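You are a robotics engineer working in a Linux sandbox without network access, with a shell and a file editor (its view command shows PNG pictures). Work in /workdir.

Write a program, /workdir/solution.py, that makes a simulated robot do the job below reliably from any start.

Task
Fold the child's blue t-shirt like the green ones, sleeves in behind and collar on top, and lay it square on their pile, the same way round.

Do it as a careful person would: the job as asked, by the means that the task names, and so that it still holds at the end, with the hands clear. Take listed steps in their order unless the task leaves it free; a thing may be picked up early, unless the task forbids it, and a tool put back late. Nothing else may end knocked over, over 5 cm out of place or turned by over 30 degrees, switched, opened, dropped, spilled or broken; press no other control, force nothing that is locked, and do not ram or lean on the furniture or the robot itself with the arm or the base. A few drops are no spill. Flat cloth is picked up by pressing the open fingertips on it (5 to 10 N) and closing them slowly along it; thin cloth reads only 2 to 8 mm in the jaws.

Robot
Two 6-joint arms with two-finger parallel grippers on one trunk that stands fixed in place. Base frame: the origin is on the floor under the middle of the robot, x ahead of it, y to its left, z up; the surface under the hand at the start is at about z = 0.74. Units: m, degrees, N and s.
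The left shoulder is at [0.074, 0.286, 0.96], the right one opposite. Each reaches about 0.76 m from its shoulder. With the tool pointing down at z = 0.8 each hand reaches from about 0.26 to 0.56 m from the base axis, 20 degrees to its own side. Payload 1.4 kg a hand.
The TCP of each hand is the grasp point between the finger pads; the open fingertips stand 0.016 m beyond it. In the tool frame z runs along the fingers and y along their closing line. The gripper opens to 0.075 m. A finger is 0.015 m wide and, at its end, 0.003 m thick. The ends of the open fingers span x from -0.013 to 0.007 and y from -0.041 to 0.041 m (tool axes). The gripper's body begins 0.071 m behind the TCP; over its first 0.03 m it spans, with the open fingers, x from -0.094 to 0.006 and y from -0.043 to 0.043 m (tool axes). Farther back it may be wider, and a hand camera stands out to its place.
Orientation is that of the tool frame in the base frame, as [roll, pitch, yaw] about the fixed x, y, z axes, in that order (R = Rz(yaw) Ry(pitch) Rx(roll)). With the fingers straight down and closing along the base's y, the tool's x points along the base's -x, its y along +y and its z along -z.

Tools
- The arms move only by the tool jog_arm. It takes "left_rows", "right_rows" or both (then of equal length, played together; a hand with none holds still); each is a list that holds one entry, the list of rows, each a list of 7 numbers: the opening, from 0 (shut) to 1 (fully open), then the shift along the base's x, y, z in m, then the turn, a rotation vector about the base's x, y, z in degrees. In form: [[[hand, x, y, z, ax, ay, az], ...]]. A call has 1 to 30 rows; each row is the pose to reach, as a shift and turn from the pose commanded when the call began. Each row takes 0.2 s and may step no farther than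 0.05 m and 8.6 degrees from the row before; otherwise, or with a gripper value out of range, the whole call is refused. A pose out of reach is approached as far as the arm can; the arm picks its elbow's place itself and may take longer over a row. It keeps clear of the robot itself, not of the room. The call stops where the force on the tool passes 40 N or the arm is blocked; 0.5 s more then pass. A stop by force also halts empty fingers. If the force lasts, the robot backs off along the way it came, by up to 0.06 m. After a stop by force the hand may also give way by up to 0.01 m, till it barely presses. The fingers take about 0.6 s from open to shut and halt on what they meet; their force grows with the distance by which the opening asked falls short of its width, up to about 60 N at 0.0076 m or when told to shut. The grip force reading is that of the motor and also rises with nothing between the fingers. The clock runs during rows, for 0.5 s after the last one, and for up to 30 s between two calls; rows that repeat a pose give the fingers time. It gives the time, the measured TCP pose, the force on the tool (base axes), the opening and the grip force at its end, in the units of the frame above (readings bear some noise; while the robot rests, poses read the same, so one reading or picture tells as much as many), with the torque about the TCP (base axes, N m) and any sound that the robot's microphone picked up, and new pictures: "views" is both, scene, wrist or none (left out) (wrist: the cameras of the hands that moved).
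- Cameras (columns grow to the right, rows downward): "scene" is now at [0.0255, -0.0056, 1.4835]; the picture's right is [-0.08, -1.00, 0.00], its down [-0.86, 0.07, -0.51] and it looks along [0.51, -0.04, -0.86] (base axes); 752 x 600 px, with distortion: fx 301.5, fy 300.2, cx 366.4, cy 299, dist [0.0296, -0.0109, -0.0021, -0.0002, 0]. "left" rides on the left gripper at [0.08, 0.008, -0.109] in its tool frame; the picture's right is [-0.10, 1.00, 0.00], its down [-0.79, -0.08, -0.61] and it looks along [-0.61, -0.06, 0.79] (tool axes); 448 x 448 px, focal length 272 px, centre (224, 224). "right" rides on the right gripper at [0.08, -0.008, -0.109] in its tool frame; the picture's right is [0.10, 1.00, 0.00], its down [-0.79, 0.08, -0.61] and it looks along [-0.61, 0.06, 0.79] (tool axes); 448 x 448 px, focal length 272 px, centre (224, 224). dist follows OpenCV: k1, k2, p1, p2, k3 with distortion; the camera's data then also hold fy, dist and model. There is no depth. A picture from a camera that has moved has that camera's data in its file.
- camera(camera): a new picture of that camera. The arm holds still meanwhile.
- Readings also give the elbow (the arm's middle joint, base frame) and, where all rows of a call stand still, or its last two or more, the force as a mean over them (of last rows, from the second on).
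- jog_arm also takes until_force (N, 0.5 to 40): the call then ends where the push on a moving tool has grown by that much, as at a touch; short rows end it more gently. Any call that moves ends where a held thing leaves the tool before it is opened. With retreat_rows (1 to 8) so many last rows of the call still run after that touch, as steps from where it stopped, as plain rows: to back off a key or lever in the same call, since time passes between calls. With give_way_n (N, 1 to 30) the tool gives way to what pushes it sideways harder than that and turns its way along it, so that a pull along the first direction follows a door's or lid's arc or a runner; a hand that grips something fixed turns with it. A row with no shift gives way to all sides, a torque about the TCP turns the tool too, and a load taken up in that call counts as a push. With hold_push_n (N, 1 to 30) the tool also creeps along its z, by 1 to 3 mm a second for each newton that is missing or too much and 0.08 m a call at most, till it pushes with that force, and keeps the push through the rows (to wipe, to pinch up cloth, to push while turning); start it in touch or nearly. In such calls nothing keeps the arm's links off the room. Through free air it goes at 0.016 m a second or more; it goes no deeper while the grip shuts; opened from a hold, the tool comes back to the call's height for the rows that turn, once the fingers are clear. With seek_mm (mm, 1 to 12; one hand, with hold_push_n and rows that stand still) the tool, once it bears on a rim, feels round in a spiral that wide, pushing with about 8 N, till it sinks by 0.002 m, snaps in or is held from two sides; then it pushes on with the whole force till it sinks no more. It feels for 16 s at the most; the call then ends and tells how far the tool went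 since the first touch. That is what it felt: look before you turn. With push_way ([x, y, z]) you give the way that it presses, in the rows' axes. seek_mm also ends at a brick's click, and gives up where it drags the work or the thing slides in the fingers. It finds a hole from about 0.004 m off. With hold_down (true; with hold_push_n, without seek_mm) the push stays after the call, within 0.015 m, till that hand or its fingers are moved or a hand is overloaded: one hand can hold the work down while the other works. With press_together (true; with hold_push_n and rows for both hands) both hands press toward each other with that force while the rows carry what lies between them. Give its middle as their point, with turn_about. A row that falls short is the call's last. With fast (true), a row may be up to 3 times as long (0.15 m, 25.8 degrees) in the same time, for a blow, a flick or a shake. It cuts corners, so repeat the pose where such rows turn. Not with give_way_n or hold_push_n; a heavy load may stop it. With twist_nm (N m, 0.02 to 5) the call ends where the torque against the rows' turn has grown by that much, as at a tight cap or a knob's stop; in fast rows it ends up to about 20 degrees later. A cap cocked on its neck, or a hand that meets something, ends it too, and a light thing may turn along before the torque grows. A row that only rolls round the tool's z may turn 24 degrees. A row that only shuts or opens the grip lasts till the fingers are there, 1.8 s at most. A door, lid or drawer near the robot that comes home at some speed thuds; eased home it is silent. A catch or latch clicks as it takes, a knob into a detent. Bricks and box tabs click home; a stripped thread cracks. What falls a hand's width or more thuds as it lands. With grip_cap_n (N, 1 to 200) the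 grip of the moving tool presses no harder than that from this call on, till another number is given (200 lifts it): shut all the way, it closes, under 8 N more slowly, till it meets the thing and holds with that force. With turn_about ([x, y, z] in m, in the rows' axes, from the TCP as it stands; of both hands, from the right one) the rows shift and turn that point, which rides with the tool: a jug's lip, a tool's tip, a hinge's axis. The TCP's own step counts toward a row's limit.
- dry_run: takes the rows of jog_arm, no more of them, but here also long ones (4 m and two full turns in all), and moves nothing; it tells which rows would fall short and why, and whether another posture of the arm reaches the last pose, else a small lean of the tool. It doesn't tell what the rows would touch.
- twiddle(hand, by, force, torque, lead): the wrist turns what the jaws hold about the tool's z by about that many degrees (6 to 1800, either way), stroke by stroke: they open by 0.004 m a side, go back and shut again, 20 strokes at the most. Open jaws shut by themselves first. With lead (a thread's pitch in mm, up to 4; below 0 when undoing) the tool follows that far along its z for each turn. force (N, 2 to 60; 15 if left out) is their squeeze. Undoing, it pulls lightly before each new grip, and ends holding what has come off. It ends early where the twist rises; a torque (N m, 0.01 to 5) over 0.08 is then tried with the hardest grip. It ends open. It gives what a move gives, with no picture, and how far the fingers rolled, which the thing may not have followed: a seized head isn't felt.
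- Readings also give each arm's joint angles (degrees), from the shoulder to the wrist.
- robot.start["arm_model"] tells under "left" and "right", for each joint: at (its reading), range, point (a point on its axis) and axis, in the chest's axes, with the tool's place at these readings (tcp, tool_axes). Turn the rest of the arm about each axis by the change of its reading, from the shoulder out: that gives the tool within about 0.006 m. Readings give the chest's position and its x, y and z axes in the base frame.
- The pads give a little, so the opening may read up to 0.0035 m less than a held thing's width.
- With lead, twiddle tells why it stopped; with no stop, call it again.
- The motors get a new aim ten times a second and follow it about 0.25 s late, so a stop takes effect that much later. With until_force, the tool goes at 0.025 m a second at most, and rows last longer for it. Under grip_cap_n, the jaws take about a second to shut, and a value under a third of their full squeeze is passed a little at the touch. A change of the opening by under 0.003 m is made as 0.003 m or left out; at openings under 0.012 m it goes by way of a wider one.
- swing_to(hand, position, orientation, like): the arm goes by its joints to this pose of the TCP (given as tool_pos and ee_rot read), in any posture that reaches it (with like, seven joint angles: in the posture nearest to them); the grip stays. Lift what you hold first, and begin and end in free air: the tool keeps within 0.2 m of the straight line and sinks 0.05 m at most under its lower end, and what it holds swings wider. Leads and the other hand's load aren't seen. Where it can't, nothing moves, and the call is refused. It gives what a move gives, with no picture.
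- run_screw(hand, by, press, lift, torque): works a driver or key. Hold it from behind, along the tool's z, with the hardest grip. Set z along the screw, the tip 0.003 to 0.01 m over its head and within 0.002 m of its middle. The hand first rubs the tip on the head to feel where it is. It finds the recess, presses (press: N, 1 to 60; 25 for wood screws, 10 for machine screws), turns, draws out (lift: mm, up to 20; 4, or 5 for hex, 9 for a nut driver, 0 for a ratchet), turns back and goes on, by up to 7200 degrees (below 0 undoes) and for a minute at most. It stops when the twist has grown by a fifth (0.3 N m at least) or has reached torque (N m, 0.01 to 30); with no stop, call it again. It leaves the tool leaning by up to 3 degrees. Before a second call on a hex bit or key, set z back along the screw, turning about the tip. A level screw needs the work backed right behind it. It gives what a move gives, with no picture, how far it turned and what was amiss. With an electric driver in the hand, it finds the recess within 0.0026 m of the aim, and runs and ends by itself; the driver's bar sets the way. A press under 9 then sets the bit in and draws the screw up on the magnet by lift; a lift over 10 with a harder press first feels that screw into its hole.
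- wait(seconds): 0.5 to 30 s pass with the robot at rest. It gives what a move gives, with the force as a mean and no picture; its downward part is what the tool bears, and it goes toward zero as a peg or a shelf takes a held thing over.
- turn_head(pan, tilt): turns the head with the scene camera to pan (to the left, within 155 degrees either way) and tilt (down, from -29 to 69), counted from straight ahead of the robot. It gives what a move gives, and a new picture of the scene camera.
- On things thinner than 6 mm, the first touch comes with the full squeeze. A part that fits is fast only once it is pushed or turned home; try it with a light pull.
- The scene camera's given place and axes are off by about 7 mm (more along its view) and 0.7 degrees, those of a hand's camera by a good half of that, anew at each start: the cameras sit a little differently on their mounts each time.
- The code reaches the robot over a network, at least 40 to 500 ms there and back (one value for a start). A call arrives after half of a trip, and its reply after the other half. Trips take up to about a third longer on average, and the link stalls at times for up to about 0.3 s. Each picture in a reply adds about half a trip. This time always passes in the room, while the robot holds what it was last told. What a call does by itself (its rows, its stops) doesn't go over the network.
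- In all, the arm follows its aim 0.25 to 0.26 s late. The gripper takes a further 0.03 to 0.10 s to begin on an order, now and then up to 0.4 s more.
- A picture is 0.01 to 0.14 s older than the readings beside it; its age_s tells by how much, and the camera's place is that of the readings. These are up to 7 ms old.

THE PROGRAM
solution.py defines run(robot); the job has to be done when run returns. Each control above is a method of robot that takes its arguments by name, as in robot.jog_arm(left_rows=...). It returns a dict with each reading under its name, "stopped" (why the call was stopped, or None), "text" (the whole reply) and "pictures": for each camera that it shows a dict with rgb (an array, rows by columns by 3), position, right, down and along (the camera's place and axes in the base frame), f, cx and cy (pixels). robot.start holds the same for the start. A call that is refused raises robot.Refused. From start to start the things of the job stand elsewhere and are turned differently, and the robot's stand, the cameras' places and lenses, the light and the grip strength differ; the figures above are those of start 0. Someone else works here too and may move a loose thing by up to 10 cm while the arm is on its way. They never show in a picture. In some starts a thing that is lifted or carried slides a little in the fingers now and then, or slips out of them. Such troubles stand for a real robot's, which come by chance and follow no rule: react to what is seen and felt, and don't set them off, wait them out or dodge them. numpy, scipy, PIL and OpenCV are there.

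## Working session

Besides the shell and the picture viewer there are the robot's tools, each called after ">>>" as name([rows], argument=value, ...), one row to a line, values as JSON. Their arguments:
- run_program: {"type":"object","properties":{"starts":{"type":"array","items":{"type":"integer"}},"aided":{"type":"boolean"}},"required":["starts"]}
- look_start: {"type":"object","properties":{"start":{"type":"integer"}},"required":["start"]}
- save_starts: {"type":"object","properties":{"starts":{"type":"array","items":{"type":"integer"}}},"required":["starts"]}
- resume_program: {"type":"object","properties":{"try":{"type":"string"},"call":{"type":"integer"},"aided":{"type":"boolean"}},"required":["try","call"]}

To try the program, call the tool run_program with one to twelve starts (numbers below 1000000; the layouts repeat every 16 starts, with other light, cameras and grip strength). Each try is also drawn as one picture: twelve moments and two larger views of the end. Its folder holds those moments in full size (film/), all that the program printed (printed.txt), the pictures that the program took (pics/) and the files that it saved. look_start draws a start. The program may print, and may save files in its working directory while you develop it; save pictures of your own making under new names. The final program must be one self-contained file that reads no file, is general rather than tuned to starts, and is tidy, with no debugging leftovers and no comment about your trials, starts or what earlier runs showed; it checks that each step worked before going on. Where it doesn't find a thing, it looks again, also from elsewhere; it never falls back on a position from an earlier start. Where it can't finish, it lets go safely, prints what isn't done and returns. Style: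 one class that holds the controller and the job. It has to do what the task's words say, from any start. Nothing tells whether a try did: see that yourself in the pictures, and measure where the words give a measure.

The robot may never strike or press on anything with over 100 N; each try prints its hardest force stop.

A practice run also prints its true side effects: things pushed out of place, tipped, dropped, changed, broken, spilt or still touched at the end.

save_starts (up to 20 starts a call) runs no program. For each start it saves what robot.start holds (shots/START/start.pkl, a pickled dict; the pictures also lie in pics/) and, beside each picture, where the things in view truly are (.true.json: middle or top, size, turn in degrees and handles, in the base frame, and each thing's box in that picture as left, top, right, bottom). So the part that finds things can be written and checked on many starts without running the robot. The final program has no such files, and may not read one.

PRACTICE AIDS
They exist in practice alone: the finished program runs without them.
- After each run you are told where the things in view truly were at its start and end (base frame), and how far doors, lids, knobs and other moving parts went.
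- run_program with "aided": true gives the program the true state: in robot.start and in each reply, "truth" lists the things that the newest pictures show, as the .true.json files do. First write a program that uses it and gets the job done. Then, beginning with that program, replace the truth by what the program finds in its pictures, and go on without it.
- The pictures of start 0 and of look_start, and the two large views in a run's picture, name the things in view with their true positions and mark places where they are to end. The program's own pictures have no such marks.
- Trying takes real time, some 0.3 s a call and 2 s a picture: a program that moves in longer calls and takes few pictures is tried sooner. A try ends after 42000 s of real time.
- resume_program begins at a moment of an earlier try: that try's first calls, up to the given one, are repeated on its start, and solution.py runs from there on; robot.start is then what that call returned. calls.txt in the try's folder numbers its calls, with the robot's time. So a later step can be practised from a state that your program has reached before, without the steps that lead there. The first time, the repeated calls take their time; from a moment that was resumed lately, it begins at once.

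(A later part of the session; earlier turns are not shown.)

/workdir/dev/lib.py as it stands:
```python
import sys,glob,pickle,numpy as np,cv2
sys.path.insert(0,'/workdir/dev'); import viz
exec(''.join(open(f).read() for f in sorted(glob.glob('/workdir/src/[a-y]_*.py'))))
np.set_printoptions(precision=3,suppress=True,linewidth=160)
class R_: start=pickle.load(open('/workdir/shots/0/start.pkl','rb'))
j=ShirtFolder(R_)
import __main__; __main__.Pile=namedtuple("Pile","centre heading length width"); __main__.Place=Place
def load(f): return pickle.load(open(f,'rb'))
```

```bash
cd /workdir && cat dev/lanes.py dev/ov.py dev/len.py dev/strip.py; cat runs/040_start66/log.txt | cut -c1-220 | head -150
```

```text
"""lanes.py RUN SIZE PATTERN [starts]: one row per lane"""
import sys,glob,re; sys.path.insert(0,'/workdir/dev'); import viz,numpy as np
run,size,pat=sys.argv[1],int(sys.argv[2]),sys.argv[3]; rows=[]; import os; Z=os.environ.get('Z')
for d in sorted(glob.glob(f'/workdir/runs/{run}_*')):
    if len(sys.argv)>4 and d.split('start')[-1] not in sys.argv[4:]: continue
    rows.append([viz.show(f,'top',size,zoom=Z) for f in sorted(glob.glob(d+'/p*scene*.pkl')) if re.search(pat,f.split('/')[-1])])
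n=min(max(map(len,rows)),2000//size); blank=np.zeros((size,size,3),np.uint8)
viz.sheet([i for r in rows for i in (r[-n:]+[blank]*n)[:n]],n,'/workdir/tmp/r.png')
"""ov.py RUN REGEX: top views in the top green's frame, with true outline"""
import sys,glob,re; exec(open('/workdir/dev/lib.py').read())
ims=[]
for d in sorted(glob.glob(f'/workdir/runs/{sys.argv[1]}_*')):
    F=[f for f in sorted(glob.glob(d+'/p*scene*.pkl')) if re.search(sys.argv[2],f.split('/')[-1])]
    if not F: continue
    c=load(F[-1]); G=[t for t in c['truth'] if 'green' in t['name']]; B=[t for t in c['truth'] if 'blue' in t['name']]
    if G and B: ctr,hd=np.array(G[0]['centre'][:2]),G[0]['yaw']+90
    elif c.get('pile'): ctr,hd=c['pile']
    else: continue
    S=0.34; cell=S/400
    im=np.clip(j.top_view(c,ctr,hd,(S,S),0.795,cell),0,255).astype(np.uint8).copy()
    px=lambda p:tuple(np.round((S/2-((np.array(p)[:2]-ctr)@axes(hd))[::-1])/cell).astype(int).tolist())
    R=[px(ctr+axes(hd)@(FOLDED/2*s)) for s in([1,1],[1,-1],[-1,-1],[-1,1])]
    cv2.polylines(im,[np.array(R)],True,(255,255,0),1)
    if B:
        for p in B[0]['corners']: cv2.circle(im,px(p),3,(255,255,255),-1)
        for p,col in zip(viz.keys(c),viz.COL): cv2.circle(im,px(p),3,col,-1)
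    cv2.putText(im,d[-7:]+' '+F[-1].split('/')[-1][:-4],(3,12),0,.42,(255,0,0),1); ims.append(im)
viz.sheet(ims,4 if len(ims)>10 else 5,'/workdir/tmp/r.png')
import sys,glob,re; exec(open('/workdir/dev/lib.py').read())
for d in sorted(glob.glob(f'/workdir/runs/{sys.argv[1]}_*')):
    print(d[-7:])
    for f in sorted(glob.glob(d+'/p*scene*.pkl')):
        if not re.search('work|stack',f.split('/')[-1]): continue
        c=load(f); B=[t for t in c['truth'] if 'blue' in t['name']][0]
        C=np.array(B['corners']); n=np.array(B['neck']); k=np.argsort(-norm(C[:,:2]-n[:2]))[:2]; a,b=sorted(C[k].tolist(),key=lambda p:p[1]); a,b=np.array(a),np.array(b)
        hd=bearing(b-a)-90; m=(a+b)[:2]/2; loc=lambda P:np.round((np.array(P)[...,:2]-m)@axes(hd)*1000).astype(int).tolist()
        print('   ',f.split('/')[-1][:18],m,round(hd),'w',round(norm(a-b)*1000),'neck',loc(n),'hem',loc(B['own_corners'][:2]),'sh',loc(np.delete(C,k,0)),'top',B['top_z'])
import sys,glob,re; exec(open('/workdir/dev/lib.py').read())
ims=[]
for d in sorted(glob.glob(f'/workdir/runs/{sys.argv[1]}_*')):
    L=open(d+'/log.txt').read(); F=sorted(glob.glob(d+'/p*fold_sides.pkl'))
    if not F: continue
    m=re.findall(r'FIT_FLAT  \(\(\[(.*?)\]\), (.*?),',L)[-1]; neck=np.array(eval(m[0])); hd=float(m[1])
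    P=[[np.round((np.array(eval(x))-neck)@axes(hd)*1000).astype(int).tolist() for x in m] for m in re.findall(r'FOLD_OVER \[\(\[(.*?)\]\), \(\[(.*?)\]\)',L)]
    c=load(F[-1]); O=(j.outline(c,TABLE+0.008)-neck)@axes(hd); O=j.resample(O,600)
    e=[[int(1000*(s*O[np.abs(O[:,0]-a)<0.008][:,1]).max(initial=0)) for a in(0.035,0.1,0.15,0.2,0.25,0.3,0.39)] for s in(1,-1)]
    print(d[-7:],'L',e[0],'R',e[1],'neck',np.round((viz.keys(c)[4,:2]-neck)@axes(hd)*1000),'p',[p[0] for p in P])
    im=np.clip(j.top_view(c,neck+0.21*unit(hd),hd,(0.5,0.26),TABLE+0.008,0.0013)*1.3,0,255).astype(np.uint8).copy()
    for s in(1,-1): x=int((0.13+s*0.09)/0.0013); cv2.line(im,(x,0),(x,999),(255,255,0),1)
    cv2.putText(im,d[-7:],(3,12),0,.42,(255,0,0),1); ims.append(im)
viz.sheet(ims,10 if len(ims)<11 else 6,'/workdir/tmp/r.png')
rest<prepare t=3.5 w=3 |l [0.198 0.548 0.979] e[-2 -2 -1] F[-1 -3 -1] w75.0 |r [ 0.198 -0.549  0.981] e[-2  1  1] F[-1  4 -3] w75.0
   pic1 truth [[0.568, -0.143, 0.741], [0.559, -0.077, 0.741], [0.553, -0.035, 0.745], [0.586, -0.224, 0.741], [0.599, -0.024, 0.741]] 0.24 0.813 [([0.497, -0.482], 9.0), ([0.497, -0.474], 6.0)]
show_hand<show_hand t=8.1 w=8 |l [0.48  0.426 0.85 ] e[0 1 0] F[-3 -2  1] w0.0
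show_hand<show_hand t=11.0 w=11 |l [0.659 0.403 0.854] e[-1  3  4] F[-3  0  1] w0.0
show_hand<show_hand t=13.0 w=14 |l [0.66  0.28  0.852] e[0 0 2] F[0 0 0] w0.0
show_hand<show_hand t=15.3 w=16 |l [0.66  0.248 0.852] e[ 0 -2  2] F[-14  -2   0] w0.0
show_hand<show_hand t=18.0 w=19 |l [0.5   0.078 0.845] e[ 0 -2 -5] F[ 3 -2  0] w0.0
show_hand<show_hand t=20.4 w=22 |l [0.303 0.039 0.848] e[ 3 -1 -2] F[3 0 0] w0.0
show_hand<show_hand t=23.3 w=25 |l [0.479 0.098 0.851] e[-1 -2  1] F[-4  2  0] w0.0
show_hand<show_hand t=26.4 w=29 |l [0.34  0.24  0.848] e[ 0  0 -2] F[ 5 -1  0] w0.0
show_hand<show_hand t=28.5 w=32 |l [0.302 0.341 0.852] e[2 1 2] F[1 0 0] w0.0
show_hand<show_hand t=32.6 w=36 |l [0.538 0.281 0.852] e[-2  1  2] F[-4  1 -1] w0.0
rest<show_hand t=36.1 w=40 |l [0.201 0.552 0.98 ] e[1 2 0] F[ 0 -1  0] w0.0
show_hand<show_hand t=38.8 w=42 |r [ 0.478 -0.552  0.85 ] e[-2 -2  0] F[-2  2 -1] w0.0
show_hand<show_hand t=41.5 w=45 |r [ 0.66  -0.401  0.853] e[ 0 -1  3] F[ 0 -1  0] w0.0
show_hand<show_hand t=43.5 w=48 |r [ 0.658 -0.281  0.854] e[-2 -1  4] F[-1  0  0] w0.0
show_hand<show_hand t=45.8 w=50 |r [ 0.659 -0.25   0.85 ] e[-1  0  0] F[-6  1 -1] w0.0
show_hand<show_hand t=48.3 w=53 |r [ 0.6   -0.103  0.854] e[0 2 4] F[-4  0  0] w0.0
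show_hand<show_hand t=51.1 w=56 |r [ 0.299 -0.041  0.85 ] e[-1 -1  0] F[3 0 0] w0.0
show_hand<show_hand t=54.0 w=59 |r [ 0.405 -0.     0.851] e[0 0 1] F[-4 -3 -1] w0.0
show_hand<show_hand t=57.1 w=63 |r [ 0.341 -0.241  0.849] e[ 1 -1 -1] F[-1 -1  0] w0.0
show_hand<show_hand t=59.2 w=66 |r [ 0.275 -0.339  0.85 ] e[0 1 0] F[1 1 0] w0.0
show_hand<show_hand t=63.3 w=70 |r [ 0.54  -0.279  0.852] e[0 1 2] F[-4 -1 -1] w0.0
rest<show_hand t=66.8 w=74 |r [ 0.2   -0.551  0.982] e[ 0 -1  2] F[-2  6 -2] w0.0
CAL [ -3.803   1.215  15.042  -1.53   -5.634 -13.912] {'left': ([-0.495,  0.19 , -0.173,  0.743,  2.097, -2.381]), 'right': ([-0.658,  0.719, -0.968,  2.247, -0.01 ,  0.587])}
   pic22 truth [[0.568, -0.143, 0.741], [0.559, -0.077, 0.741], [0.553, -0.035, 0.745], [0.586, -0.224, 0.741], [0.599, -0.024, 0.741]] 0.24 0.813 [([0.497, -0.482], 9.0), ([0.497, -0.474], 6.0)]
SIGHT_PILE  Place(centre=([ 0.498, -0.492]), heading=8.763)
   pic23 truth [[0.568, -0.143, 0.741], [0.559, -0.077, 0.741], [0.553, -0.035, 0.745], [0.586, -0.224, 0.741], [0.599, -0.024, 0.741]] 0.24 0.813 [([0.497, -0.482], 9.0), ([0.497, -0.474], 6.0)]
TABLE (0.0, 0.280) [0.3 0. ] -0.0
RES left [1.1 0.2 0.4 0.5 1.6 9.5 0.2 0.5 0.7 0.9]
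RES right [ 1.5  0.3  0.2  0.8  1.1 11.1  1.1  1.   0.8  0.8]
   pic24 truth [[0.568, -0.143, 0.741], [0.559, -0.077, 0.741], [0.553, -0.035, 0.745], [0.586, -0.224, 0.741], [0.599, -0.024, 0.741]] 0.24 0.813 [([0.497, -0.482], 9.0), ([0.497, -0.474], 6.0)]
SIGHT_PILE  Place(centre=([ 0.497, -0.493]), heading=7.708)
   pic25 truth [[0.568, -0.143, 0.741], [0.559, -0.077, 0.741], [0.553, -0.035, 0.745], [0.586, -0.224, 0.741], [0.599, -0.024, 0.741]] 0.24 0.813 [([0.497, -0.482], 9.0), ([0.497, -0.474], 6.0)]
   plan [0.57  0.004] [ 0.604 -0.262] True [4, 3] [0.04, 0.042]
pinch<hang t=77.2 w=99 |l [ 0.572 -0.009  0.764] e[ 2 -2  4] F[-3  2  2] w38.0 |r [ 0.606 -0.251  0.767] e[ 4 -1  7] F[-2  0  2] w38.0
pinch<hang t=80.4 w=187 |l [ 0.574 -0.012  0.751] e[ 17 -13  23] F[-4  4  4] w5.5 |r [ 0.6   -0.248  0.747] e[12  4 17] F[0 1 4] w1.7
hang<turn_over t=84.2 w=280 |l [0.38  0.121 1.187] e[-1 -2 -3] F[ 4 -1  8] w3.2 |r [ 0.38  -0.121  1.188] e[ 0  2 -2] F[-4 -2 -7] w1.5
tighten<hang t=85.1 w=297 |l [0.379 0.132 1.187] e[-1 -4 -3] F[ 6 -3  8] w3.2 |r [ 0.379 -0.132  1.188] e[-1  4 -2] F[3 3 4] w1.5
lay_away<turn_over t=90.6 w=395 |l [0.699 0.125 0.763] e[-1 -3  5] F[-16   4   2] w3.2 |r [ 0.699 -0.125  0.761] e[-2  3  3] F[-15  -4   2] w1.5
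let_go<lay_away t=96.7 w=448 |l [0.201 0.551 0.981] e[1 1 1] F[3 4 2] w16.1 |r [ 0.202 -0.547  0.982] e[2 3 2] F[-2  4 -3] w16.5
TURN_OVER  None
   pic27 truth [[0.42, -0.179, 0.742], [0.303, 0.1, 0.749], [0.562, 0.145, 0.741], [0.684, -0.105, 0.741], [0.728, 0.116, 0.742]] 0.79 0.764 [([0.497, -0.482], 9.0), ([0.497, -0.474], 6.0)]
SIGHT_PILE  Place(centre=([ 0.497, -0.493]), heading=8.035)
   pic28 truth [[0.42, -0.179, 0.742], [0.303, 0.1, 0.749], [0.562, 0.145, 0.741], [0.684, -0.105, 0.741], [0.728, 0.116, 0.742]] 0.79 0.764 [([0.497, -0.482], 9.0), ([0.497, -0.474], 6.0)]
   plan [0.306 0.099] [ 0.418 -0.176] True [1, 0] [0.003, 0.003]
pinch<hang t=104.4 w=458 |l [0.297 0.169 0.874] e[0 1 0] F[0 1 2] w37.2 |r [ 0.387 -0.228  0.875] e[0 0 1] F[-5 -3 -1] w37.6
pinch<hang t=106.2 w=460 |l [0.316 0.094 0.762] e[ 1 -1  2] F[0 0 2] w37.2 |r [ 0.423 -0.166  0.762] e[0 0 2] F[0 0 1] w37.6
pinch<hang t=109.3 w=514 |l [0.318 0.096 0.743] e[11 -5  7] F[1 0 4] w2.9 |r [ 0.428 -0.163  0.744] e[15  7 10] F[3 2 1] w2.7
hang<turn_over t=114.3 w=612 |l [0.379 0.139 1.186] e[-1 -3 -4] F[ 3 -4  6] w2.7 |r [ 0.378 -0.14   1.187] e[-2  1 -3] F[0 0 1] w2.7
tighten<hang t=115.2 w=626 |l [0.379 0.146 1.189] e[-1 -7 -1] F[-2 -1 -2] w2.7 |r [ 0.378 -0.148  1.187] e[-2  6 -3] F[3 6 7] w2.7
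   pic30 truth [[0.374, -0.147, 1.187], [0.376, 0.139, 1.201], [0.375, 0.18, 0.858], [0.384, -0.164, 0.845], [0.362, 0.025, 0.793]] 0.15 1.213 []
lay_turned<turn_over t=120.6 w=726 |l [0.338 0.055 0.764] e[ 5 -2  2] F[-3  4  1] w2.5 |r [ 0.601 -0.012  0.762] e[-6  5  0] F[-12  -7   2] w2.7
let_go<lay_turned t=126.9 w=860 |r [ 0.2   -0.551  0.978] e[ 0 -1 -2] F[-2  4 -2] w16.5
lay_turned<turn_over t=128.1 w=887 |l [ 0.337 -0.064  0.763] e[-2 -1  1] F[-5  5  1] w2.5
let_go<lay_turned t=134.5 w=945 |l [0.201 0.55  0.98 ] e[1 0 0] F[-2 -4 -4] w16.5
TURN_OVER  turned
   pic31 truth [[0.607, -0.05, 0.743], [0.362, -0.065, 0.758], [0.272, 0.172, 0.67], [0.609, 0.029, 0.741], [0.388, 0.093, 0.742]] 0.5 0.774 [([0.497, -0.482], 9.0), ([0.497, -0.474], 6.0)]
SIGHT_PILE  Place(centre=([ 0.497, -0.494]), heading=7.084)
   pic32 truth [[0.607, -0.05, 0.743], [0.362, -0.065, 0.758], [0.272, 0.172, 0.67], [0.609, 0.029, 0.741], [0.388, 0.093, 0.742]] 0.5 0.774 [([0.497, -0.482], 9.0), ([0.497, -0.474], 6.0)]
   plan [ 0.61  -0.053] [ 0.331 -0.076] True [0, 1] [0.004, 0.033]
pinch<hang t=140.1 w=958 |l [ 0.604 -0.044  0.764] e[1 0 4] F[ 2 -1  1] w37.4 |r [ 0.336 -0.067  0.763] e[-1 -1  3] F[0 0 2] w37.6
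pinch<hang t=143.2 w=1025 |l [ 0.606 -0.043  0.752] e[16 -7 25] F[0 0 2] w4.0 |r [ 0.345 -0.058  0.75 ] e[17 16 15] F[-1  1  8] w2.7
hang<turn_over t=148.5 w=1127 |l [0.382 0.13  1.188] e[ 2 -4 -2] F[-2  1 -5] w4.0 |r [ 0.384 -0.127  1.188] e[ 4  7 -2] F[-2 -1 -4] w2.5
tighten<hang t=149.4 w=1143 |l [0.381 0.137 1.19 ] e[ 1 -9  0] F[ 1 -4  4] w4.0 |r [ 0.381 -0.134  1.19 ] e[ 1 12  0] F[-1  0 -3] w2.5
   pic34 truth [[0.383, 0.131, 1.18], [0.386, -0.109, 1.198], [0.373, -0.184, 0.88], [0.399, 0.2, 0.86], [0.336, 0.005, 0.803]] 0.15 1.2 []
lay_away<turn_over t=155.1 w=1249 |l [0.699 0.123 0.764] e[-1 -5  6] F[-14   4   2] w4.0 |r [ 0.699 -0.124  0.76 ] e[-1  5  2] F[8 4 0] w2.5
let_go<lay_away t=161.4 w=1305 |l [0.198 0.55  0.979] e[-2  0 -1] F[-1 -5 -3] w16.9 |r [ 0.199 -0.55   0.98 ] e[-1  0  0] F[ 0  2 -4] w16.5
TURN_OVER  laid
   pic35 truth [[0.722, 0.134, 0.748], [0.741, -0.122, 0.751], [0.45, -0.195, 0.743], [0.455, 0.177, 0.741], [0.317, 0.0, 0.742]] 0.85 0.778 [([0.497, -0.482], 9.0), ([0.497, -0.474], 6.0)]
SIGHT_PILE  Place(centre=([ 0.498, -0.493]), heading=9.064)
   pic36 truth [[0.722, 0.134, 0.748], [0.741, -0.122, 0.751], [0.45, -0.195, 0.743], [0.455, 0.177, 0.741], [0.317, 0.0, 0.742]] 0.85 0.778 [([0.497, -0.482], 9.0), ([0.497, -0.474], 6.0)]
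FIT_FLAT  (([ 0.307, -0.003]), 0.6495861989560352, 1.035)
   plan [0.723 0.144] [ 0.705 -0.144] True [0, 1] [0.01, 0.042]
pinch<hang t=167.0 w=1318 |l [0.701 0.143 0.763] e[0 2 3] F[-15   1   2] w37.8 |r [ 0.699 -0.136  0.764] e[ 1 -1  4] F[-10  -3   1] w37.4
pinch<hang t=170.1 w=1381 |l [0.7   0.139 0.75 ] e[16 -6 24] F[ 2 -1  2] w3.4 |r [ 0.7   -0.132  0.752] e[18  7 26] F[2 0 3] w2.1
hang<turn_over t=174.4 w=1460 |l [0.379 0.135 1.188] e[-1 -3 -2] F[-1  0 -3] w3.4 |r [ 0.38  -0.133  1.188] e[ 0  5 -2] F[4 4 8] w1.9
tighten<hang t=175.3 w=1473 |l [0.378 0.142 1.189] e[-2 -9 -1] F[ 3 -5  6] w3.4 |r [ 0.379 -0.14   1.188] e[-2 11 -2] F[2 3 2] w1.9
   pic38 truth [[0.399, 0.121, 1.185], [0.403, -0.13, 1.148], [0.378, -0.185, 0.896], [0.373, 0.181, 0.865], [0.343, -0.016, 0.813]] 0.17 1.199 []
lay_away<turn_over t=181.0 w=1574 |l [0.699 0.129 0.762] e[-1 -5  4] F[10 -4 -1] w3.2 |r [ 0.699 -0.129  0.762] e[-2  5  4] F[-14  -4   2] w1.7
let_go<lay_away t=191.2 w=1683 |l [0.2   0.551 0.98 ] e[0 1 0] F[-1 -2 -2] w16.3 |r [ 0.197 -0.55   0.98 ] e[-3  0  0] F[-1  3 -2] w16.7
TURN_OVER  laid
   pic39 truth [[0.731, 0.13, 0.743], [0.697, -0.107, 0.742], [0.451, -0.214, 0.741], [0.392, 0.23, 0.747], [0.321, -0.01, 0.742]] 0.89 0.773 [([0.497, -0.482], 9.0), ([0.497, -0.474], 6.0)]
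SIGHT_PILE  Place(centre=([ 0.497, -0.493]), heading=9.737)
   pic40 truth [[0.731, 0.13, 0.743], [0.697, -0.107, 0.742], [0.451, -0.214, 0.741], [0.392, 0.23, 0.747], [0.321, -0.01, 0.742]] 0.89 0.773 [([0.497, -0.482], 9.0), ([0.497, -0.474], 6.0)]
FIT_FLAT  (([ 0.31 , -0.013]), 2.9386738002402577, 0.688)
pinch<fold_over t=196.8 w=1694 |l [0.707 0.144 0.766] e[ 2 -1  6] F[11 -3 -1] w37.2
pinch<fold_over t=199.9 w=1744 |l [0.705 0.143 0.751] e[16 -5 25] F[ 3 -1  0] w4.4
fold_over<g t=202.5 w=1791 |l [0.713 0.043 0.761] e[2 1 7] F[ 1 -1  1] w4.4
let_go<fold_over t=208.4 w=1843 |l [0.198 0.55  0.978] e[-2  0 -2] F[-2 -5 -4] w16.3
FOLD_OVER [([0.705, 0.145]), ([0.711, 0.043]), 2.9386738002402577] True
   pic42 truth [[0.742, 0.02, 0.758], [0.697, -0.104, 0.742], [0.46, -0.213, 0.743], [0.455, 0.223, 0.747], [0.331, -0.003, 0.742]] 0.78 0.779 [([0.497, -0.482], 9.0), ([0.497, -0.474], 6.0)]
pinch<fold_over t=212.3 w=1848 |l [0.466 0.218 0.764] e[0 1 4] F[2 0 2] w37.2
pinch<fold_over t=215.4 w=1894 |l [0.459 0.216 0.741] e[ 5 -3  8] F[2 0 2] w2.1
fold_over<g t=219.0 w=1961 |l [ 0.454 -0.041  0.757] e[1 1 3] F[ 6 -5  0] w2.1
let_go<fold_over t=224.9 w=2004 |l [0.198 0.549 0.979] e[-2 -1 -1] F[ 2 -1  0] w16.1
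FOLD_OVER [([0.465, 0.217]), ([ 0.453, -0.041]), 2.9386738002402577] True
   pic44 truth [[0.742, 0.021, 0.759], [0.697, -0.104, 0.742], [0.458, -0.213, 0.743], [0.462, -0.056, 0.753], [0.33, 0.0, 0.742]] 0.64 0.779 [([0.497, -0.482], 9.0), ([0.497, -0.474], 6.0)]
pinch<fold_over t=229.9 w=2014 |r [ 0.702 -0.136  0.763] e[ 1 -1  3] F[-12  -4   3] w37.8
pinch<fold_over t=233.0 w=2076 |r [ 0.705 -0.133  0.756] e[20  6 30] F[10  3  1] w2.3
fold_over<g t=235.7 w=2131 |r [ 0.702 -0.029  0.766] e[ 6 -1 12] F[5 2 1] w2.1
let_go<fold_over t=241.6 w=2180 |r [ 0.2   -0.548  0.98 ] e[0 2 0] F[-2  5 -2] w16.1
FOLD_OVER [([ 0.701, -0.135]), ([ 0.696, -0.028]), 2.9386738002402577] True
   pic46 truth [[0.747, 0.036, 0.759], [0.715, -0.038, 0.766], [0.491, -0.189, 0.744], [0.47, -0.057, 0.753], [0.335, -0.004, 0.742]] 0.53 0.779 [([0.497, -0.482], 9.0), ([0.497, -0.474], 6.0)]
pinch<fold_over t=245.7 w=2189 |r [ 0.442 -0.171  0.764] e[0 1 4] F[-1  0  2] w37.0
pinch<fold_over t=248.8 w=2239 |r [ 0.435 -0.17   0.742] e[5 5 8] F[-2  0  3] w2.3
fold_over<g t=251.7 w=2287 |r [ 0.409 -0.027  0.755] e[1 2 1] F[2 2 2] w2.3
let_go<fold_over t=256.7 w=2329 |r [ 0.201 -0.55   0.981] e[1 0 1] F[-2  2 -1] w16.1
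FOLD_OVER [([ 0.441, -0.172]), ([ 0.409, -0.029]), 2.9386738002402577] True
   pic48 truth [[0.747, 0.036, 0.759], [0.712, -0.04, 0.767], [0.428, -0.04, 0.772], [0.47, -0.058, 0.752], [0.334, -0.006, 0.742]] 0.45 0.782 [([0.497, -0.482], 9.0), ([0.497, -0.474], 6.0)]
FOLD_SIDES  (354, 2)
pinch<fold_collar t=261.6 w=2334 |l [0.325 0.112 0.859] e[-2  3  1] F[-3  2  0] w41.0 |r [ 0.333 -0.137  0.858] e[ 0 -2  0] F[-4 -1 -1] w41.2
pinch<fold_collar t=263.3 w=2339 |l [0.346 0.049 0.762] e[ 2 -1  2] F[-1  0  2] w41.0 |r [ 0.354 -0.078  0.76 ] e[2 0 0] F[1 0 1] w41.2
pinch<fold_collar t=266.4 w=2421 |l [0.349 0.044 0.748] e[ 12 -12  11] F[1 0 4] w3.0 |r [ 0.357 -0.072  0.749] e[13 12 12] F[2 2 4] w5.1
fold_collar<g t=268.8 w=2474 |l [0.454 0.051 0.892] e[-2 -3  2] F[-2  1  0] w3.0 |r [ 0.459 -0.076  0.891] e[-1  2  1] F[-3  0 -1] w3.4
   pic50 truth [[0.737, 0.038, 0.76], [0.699, -0.041, 0.766], [0.522, -0.034, 0.786], [0.486, -0.047, 0.79], [0.436, -0.005, 0.884]] 0.33 0.901 [([0.497, -0.482], 9.0), ([0.497, -0.474], 6.0)]
fold_collar<g t=271.9 w=2545 |l [0.732 0.067 0.78 ] e[-2 -4  5] F[-16   3   3] w2.9 |r [ 0.735 -0.057  0.778] e[-3  4  3] F[-13  -4   3] w3.4
let_go<fold_collar t=278.7 w=2619 |l [0.202 0.549 0.981] e[ 2 -1  1] F[1 1 1] w23.0 |r [ 0.2   -0.549  0.982] e[0 1 2] F[ 0 -1  0] w22.4
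FOLD_COLLAR  1.38275274126309
   pic51 truth [[0.758, 0.034, 0.748], [0.728, -0.034, 0.757], [0.677, -0.029, 0.749], [0.668, -0.032, 0.763], [0.782, 0.022, 0.742]] 0.25 0.781 [([0.497, -0.482], 9.0), ([0.497, -0.474], 6.0)]
   pic52 truth [[0.758, 0.034, 0.748], [0.728, -0.034, 0.757], [0.677, -0.029, 0.749], [0.668, -0.032, 0.763], [0.782, 0.022, 0.742]] 0.25 0.781 [([0.497, -0.482], 9.0), ([0.497, -0.474], 6.0)]
MEASURE  (Place(centre=([0.679, 0.012]), heading=3.667), ([0.214, 0.196]), 0.835)
   pic53 truth [[0.758, 0.034, 0.748], [0.728, -0.034, 0.757], [0.677, -0.029, 0.749], [0.668, -0.032, 0.763], [0.782, 0.022, 0.742]] 0.25 0.781 [([0.497, -0.482], 9.0), ([0.497, -0.474], 6.0)]
SIGHT_PILE  Place(centre=([ 0.497, -0.493]), heading=8.962)
slide_pile<g t=283.3 w=2626 |r [ 0.499 -0.494  0.807] e[ 1 -2  5] F[-7  2  1] w75.0
slide_pile<g t=290.2 w=2641 |r [ 0.422 -0.026  0.78 ] e[ 3 -5 10] F[-5 -5  3] w74.9
slide_pile<g t=291.2 w=2643 |r [0.42 0.   0.78] e[ 3 -5 10] F[-5 -6  4] w74.9
SLIDE_PILE [Place(centre=([ 0.418, -0.005]), heading=3.667)] Place(centre=([ 0.418, -0.005]), heading=3.667)
rest<sight_pile t=295.3 w=2648 |r [ 0.197 -0.551  0.979] e[-3 -1 -1] F[-2  5 -3] w75.0
   pic55 truth [[0.758, 0.034, 0.748], [0.728, -0.034, 0.757], [0.677, -0.029, 0.749], [0.668, -0.032, 0.763], [0.782, 0.022, 0.742]] 0.25 0.781 []
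SIGHT_PILE  Place(centre=([ 0.425, -0.001]), heading=13.457)
FETCH_PILE  True
   pic56 truth [[0.758, 0.034, 0.748], [0.728, -0.034, 0.757], [0.677, -0.029, 0.749], [0.668, -0.032, 0.763], [0.782, 0.022, 0.742]] 0.25 0.781 []
MEASURE  (Place(centre=([0.679, 0.012]), heading=3.667), ([0.214, 0.196]), 0.835)
pinch<draw_on t=301.1 w=2664 |l [0.593 0.081 0.762] e[0 2 2] F[-6  0  1] w52.8 |r [ 0.597 -0.068  0.82 ] e[ 6  1 40] F[-8  0 11] w53.0
pinch<draw_on t=304.3 w=2749 |l [0.596 0.08  0.751] e[15 -4 19] F[-5  1  4] w8.2 |r [ 0.599 -0.069  0.821] e[19  4 89] F[-3 -4 21] w0.0
put_down<draw_on t=305.6 w=2781 |r [ 0.597 -0.07   0.821] e[17  3 79] F[ 0 -1 20] w38.0
rest<put_down t=311.1 w=2931 |r [ 0.201 -0.55   0.978] e[ 1  0 -2] F[-1  4 -4] w38.0
let_go<put_down t=317.2 w=3066 |l [0.597 0.079 0.755] e[ 397 -471 -225] F[0 0 0] w37.8
     > left hand out of reach, approached as far as the arm can: row 1 (row 1: the arm can't take that pose from this posture; short by 0.0 m and 4.0 degrees)
rest<let_go t=322.4 w=3095 |l [0.184 0.553 0.958] e[-16   3 -22] F[-1  0  0] w37.8
DRAW_ON  None
   pic58 truth [[0.754, 0.044, 0.749], [0.727, -0.031, 0.758], [0.675, -0.028, 0.75], [0.666, -0.03, 0.763], [0.776, 0.033, 0.742]] 0.26 0.779 []
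   pic59 truth [[0.754, 0.044, 0.749], [0.727, -0.031, 0.758], [0.675, -0.028, 0.75], [0.666, -0.03, 0.763], [0.776, 0.033, 0.742]] 0.26 0.779 []
MEASURE  (Place(centre=([0.671, 0.017]), heading=9.370), ([0.216, 0.194]), 0.835)
   pic60 truth [[0.754, 0.044, 0.749], [0.727, -0.031, 0.758], [0.675, -0.028, 0.75], [0.666, -0.03, 0.763], [0.776, 0.033, 0.742]] 0.26 0.779 []
SIGHT_PILE  Place(centre=([ 0.425, -0.001]), heading=14.373)
slide_pile<g t=327.5 w=3102 |r [0.426 0.001 0.808] e[1 2 6] F[4 3 0] w75.0
slide_pile<g t=329.6 w=3106 |r [ 0.418 -0.02   0.781] e[ 9 11 11] F[5 6 2] w74.9
SLIDE_PILE [Place(centre=([ 0.412, -0.026]), heading=9.370)] Place(centre=([ 0.412, -0.026]), heading=9.370)
```

```bash
cd /workdir && python dev/neat.py 040; python dev/neat.py 039; python dev/ov.py 040 stack
```

```text
start64 work hd 3 4 rect [198. 168.] ext [232. 186.] true 202 184 out [28. 10.  3.  6.] fill 0.78 print [-19.   4.] 983 neck [114. -11.] wr 0.015 0.046
start66 work hd 1 -2 rect [196. 179.] ext [212. 194.] true 196 191 out [10.  5.  3.  7.] fill 0.83 print [-16.  -0.] 1025 neck [112.   6.] wr 0.017 0.044
start67 work hd 0 4 rect [196. 165.] ext [219. 181.] true 207 159 out [17.  5.  2.  7.] fill 0.85 print [-32.  -5.] 862 neck [112.  -9.] wr 0.025 0.067
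start68 work hd 1 1 rect [206. 156.] ext [236. 166.] true 202 151 out [23.  3.  4.  3.] fill 0.84 print [-24.  -4.] 931 neck [100.  -5.] wr 0.019 0.054
start71 work hd 1 -1 rect [202. 157.] ext [227. 176.] true 201 174 out [20. 10.  2.  6.] fill 0.83 print [-23.   1.] 716 neck [107.   4.] wr 0.024 0.081
start73 work hd 0 2 rect [187. 165.] ext [227. 175.] true 173 166 out [34.  4.  3.  3.] fill 0.80 print [-35.   7.] 888 neck [83.  1.] wr 0.027 0.095
start74 work hd 0 3 rect [197. 176.] ext [235. 188.] true 202 175 out [31.  6.  4.  3.] fill 0.82 print [-32.  -4.] 705 neck [110. -14.] wr 0.019 0.048
start75 work hd -5 -2 rect [194. 145.] ext [211. 156.] true 179 158 out [11.  5.  2.  3.] fill 0.86 print [-11.  -1.] 944 neck [92.  4.] wr 0.019 0.048
start76 work hd 5 3 rect [194. 179.] ext [223. 195.] true 199 186 out [23. 10.  3.  3.] fill 0.81 print [-28.  -3.] 943 neck [108. -10.] wr 0.022 0.060
start78 work hd -6 -3 rect [202. 187.] ext [227. 208.] true 195 190 out [19.  4.  3. 14.] fill 0.80 print [-29.  19.] 983 neck [98. 16.] wr 0.035 0.120
start64 stack hd -1 0 rect [195. 172.] ext [218. 189.] true 196 181 out [15. 10.  4.  4.] fill 0.84 print [-39.   4.] 793 neck [105.   5.] wr 0.020 0.056
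start66 stack hd 0 -4 rect [201. 187.] ext [216. 196.] true 196 185 out [9. 2. 3. 4.] fill 0.88 print [-29.   5.] 877 neck [104.  15.] wr 0.018 0.046
start67 stack hd 0 4 rect [201. 177.] ext [216. 193.] true 202 159 out [8. 6. 4. 7.] fill 0.87 print [-38.  -7.] 842 neck [107.  -7.] wr 0.027 0.074
start68 stack hd 6 6 rect [198. 173.] ext [219. 185.] true 179 151 out [10.  2.  8.  6.] fill 0.84 print [-39.  -7.] 791 neck [ 84. -12.] wr 0.034 0.095
start71 stack hd -2 -4 rect [199. 165.] ext [218. 180.] true 194 173 out [13.  6.  3.  7.] fill 0.86 print [-38.   2.] 666 neck [100.  10.] wr 0.017 0.052
start73 stack hd 3 2 rect [190. 185.] ext [204. 197.] true 181 174 out [8. 4. 3. 5.] fill 0.89 print [-48.   2.] 822 neck [92.  3.] wr 0.020 0.060
start74 stack hd 0 2 rect [197. 182.] ext [214. 194.] true 196 175 out [12.  3.  2.  6.] fill 0.89 print [-41.  -7.] 685 neck [105.  -6.] wr 0.023 0.067
start75 stack hd -5 -1 rect [189. 153.] ext [212. 166.] true 180 149 out [17.  7.  3.  3.] fill 0.84 print [-31.  -2.] 810 neck [97.  5.] wr 0.018 0.045
start76 stack hd 1 0 rect [195. 188.] ext [214. 198.] true 194 183 out [13.  4.  3.  3.] fill 0.87 print [-36.  -1.] 863 neck [103.   2.] wr 0.015 0.039
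start78 stack hd -2 3 rect [195. 204.] ext [208. 214.] true 192 190 out [7. 4. 3. 3.] fill 0.86 print [-38.  12.] 990 neck [96.  1.] wr 0.033 0.108
```

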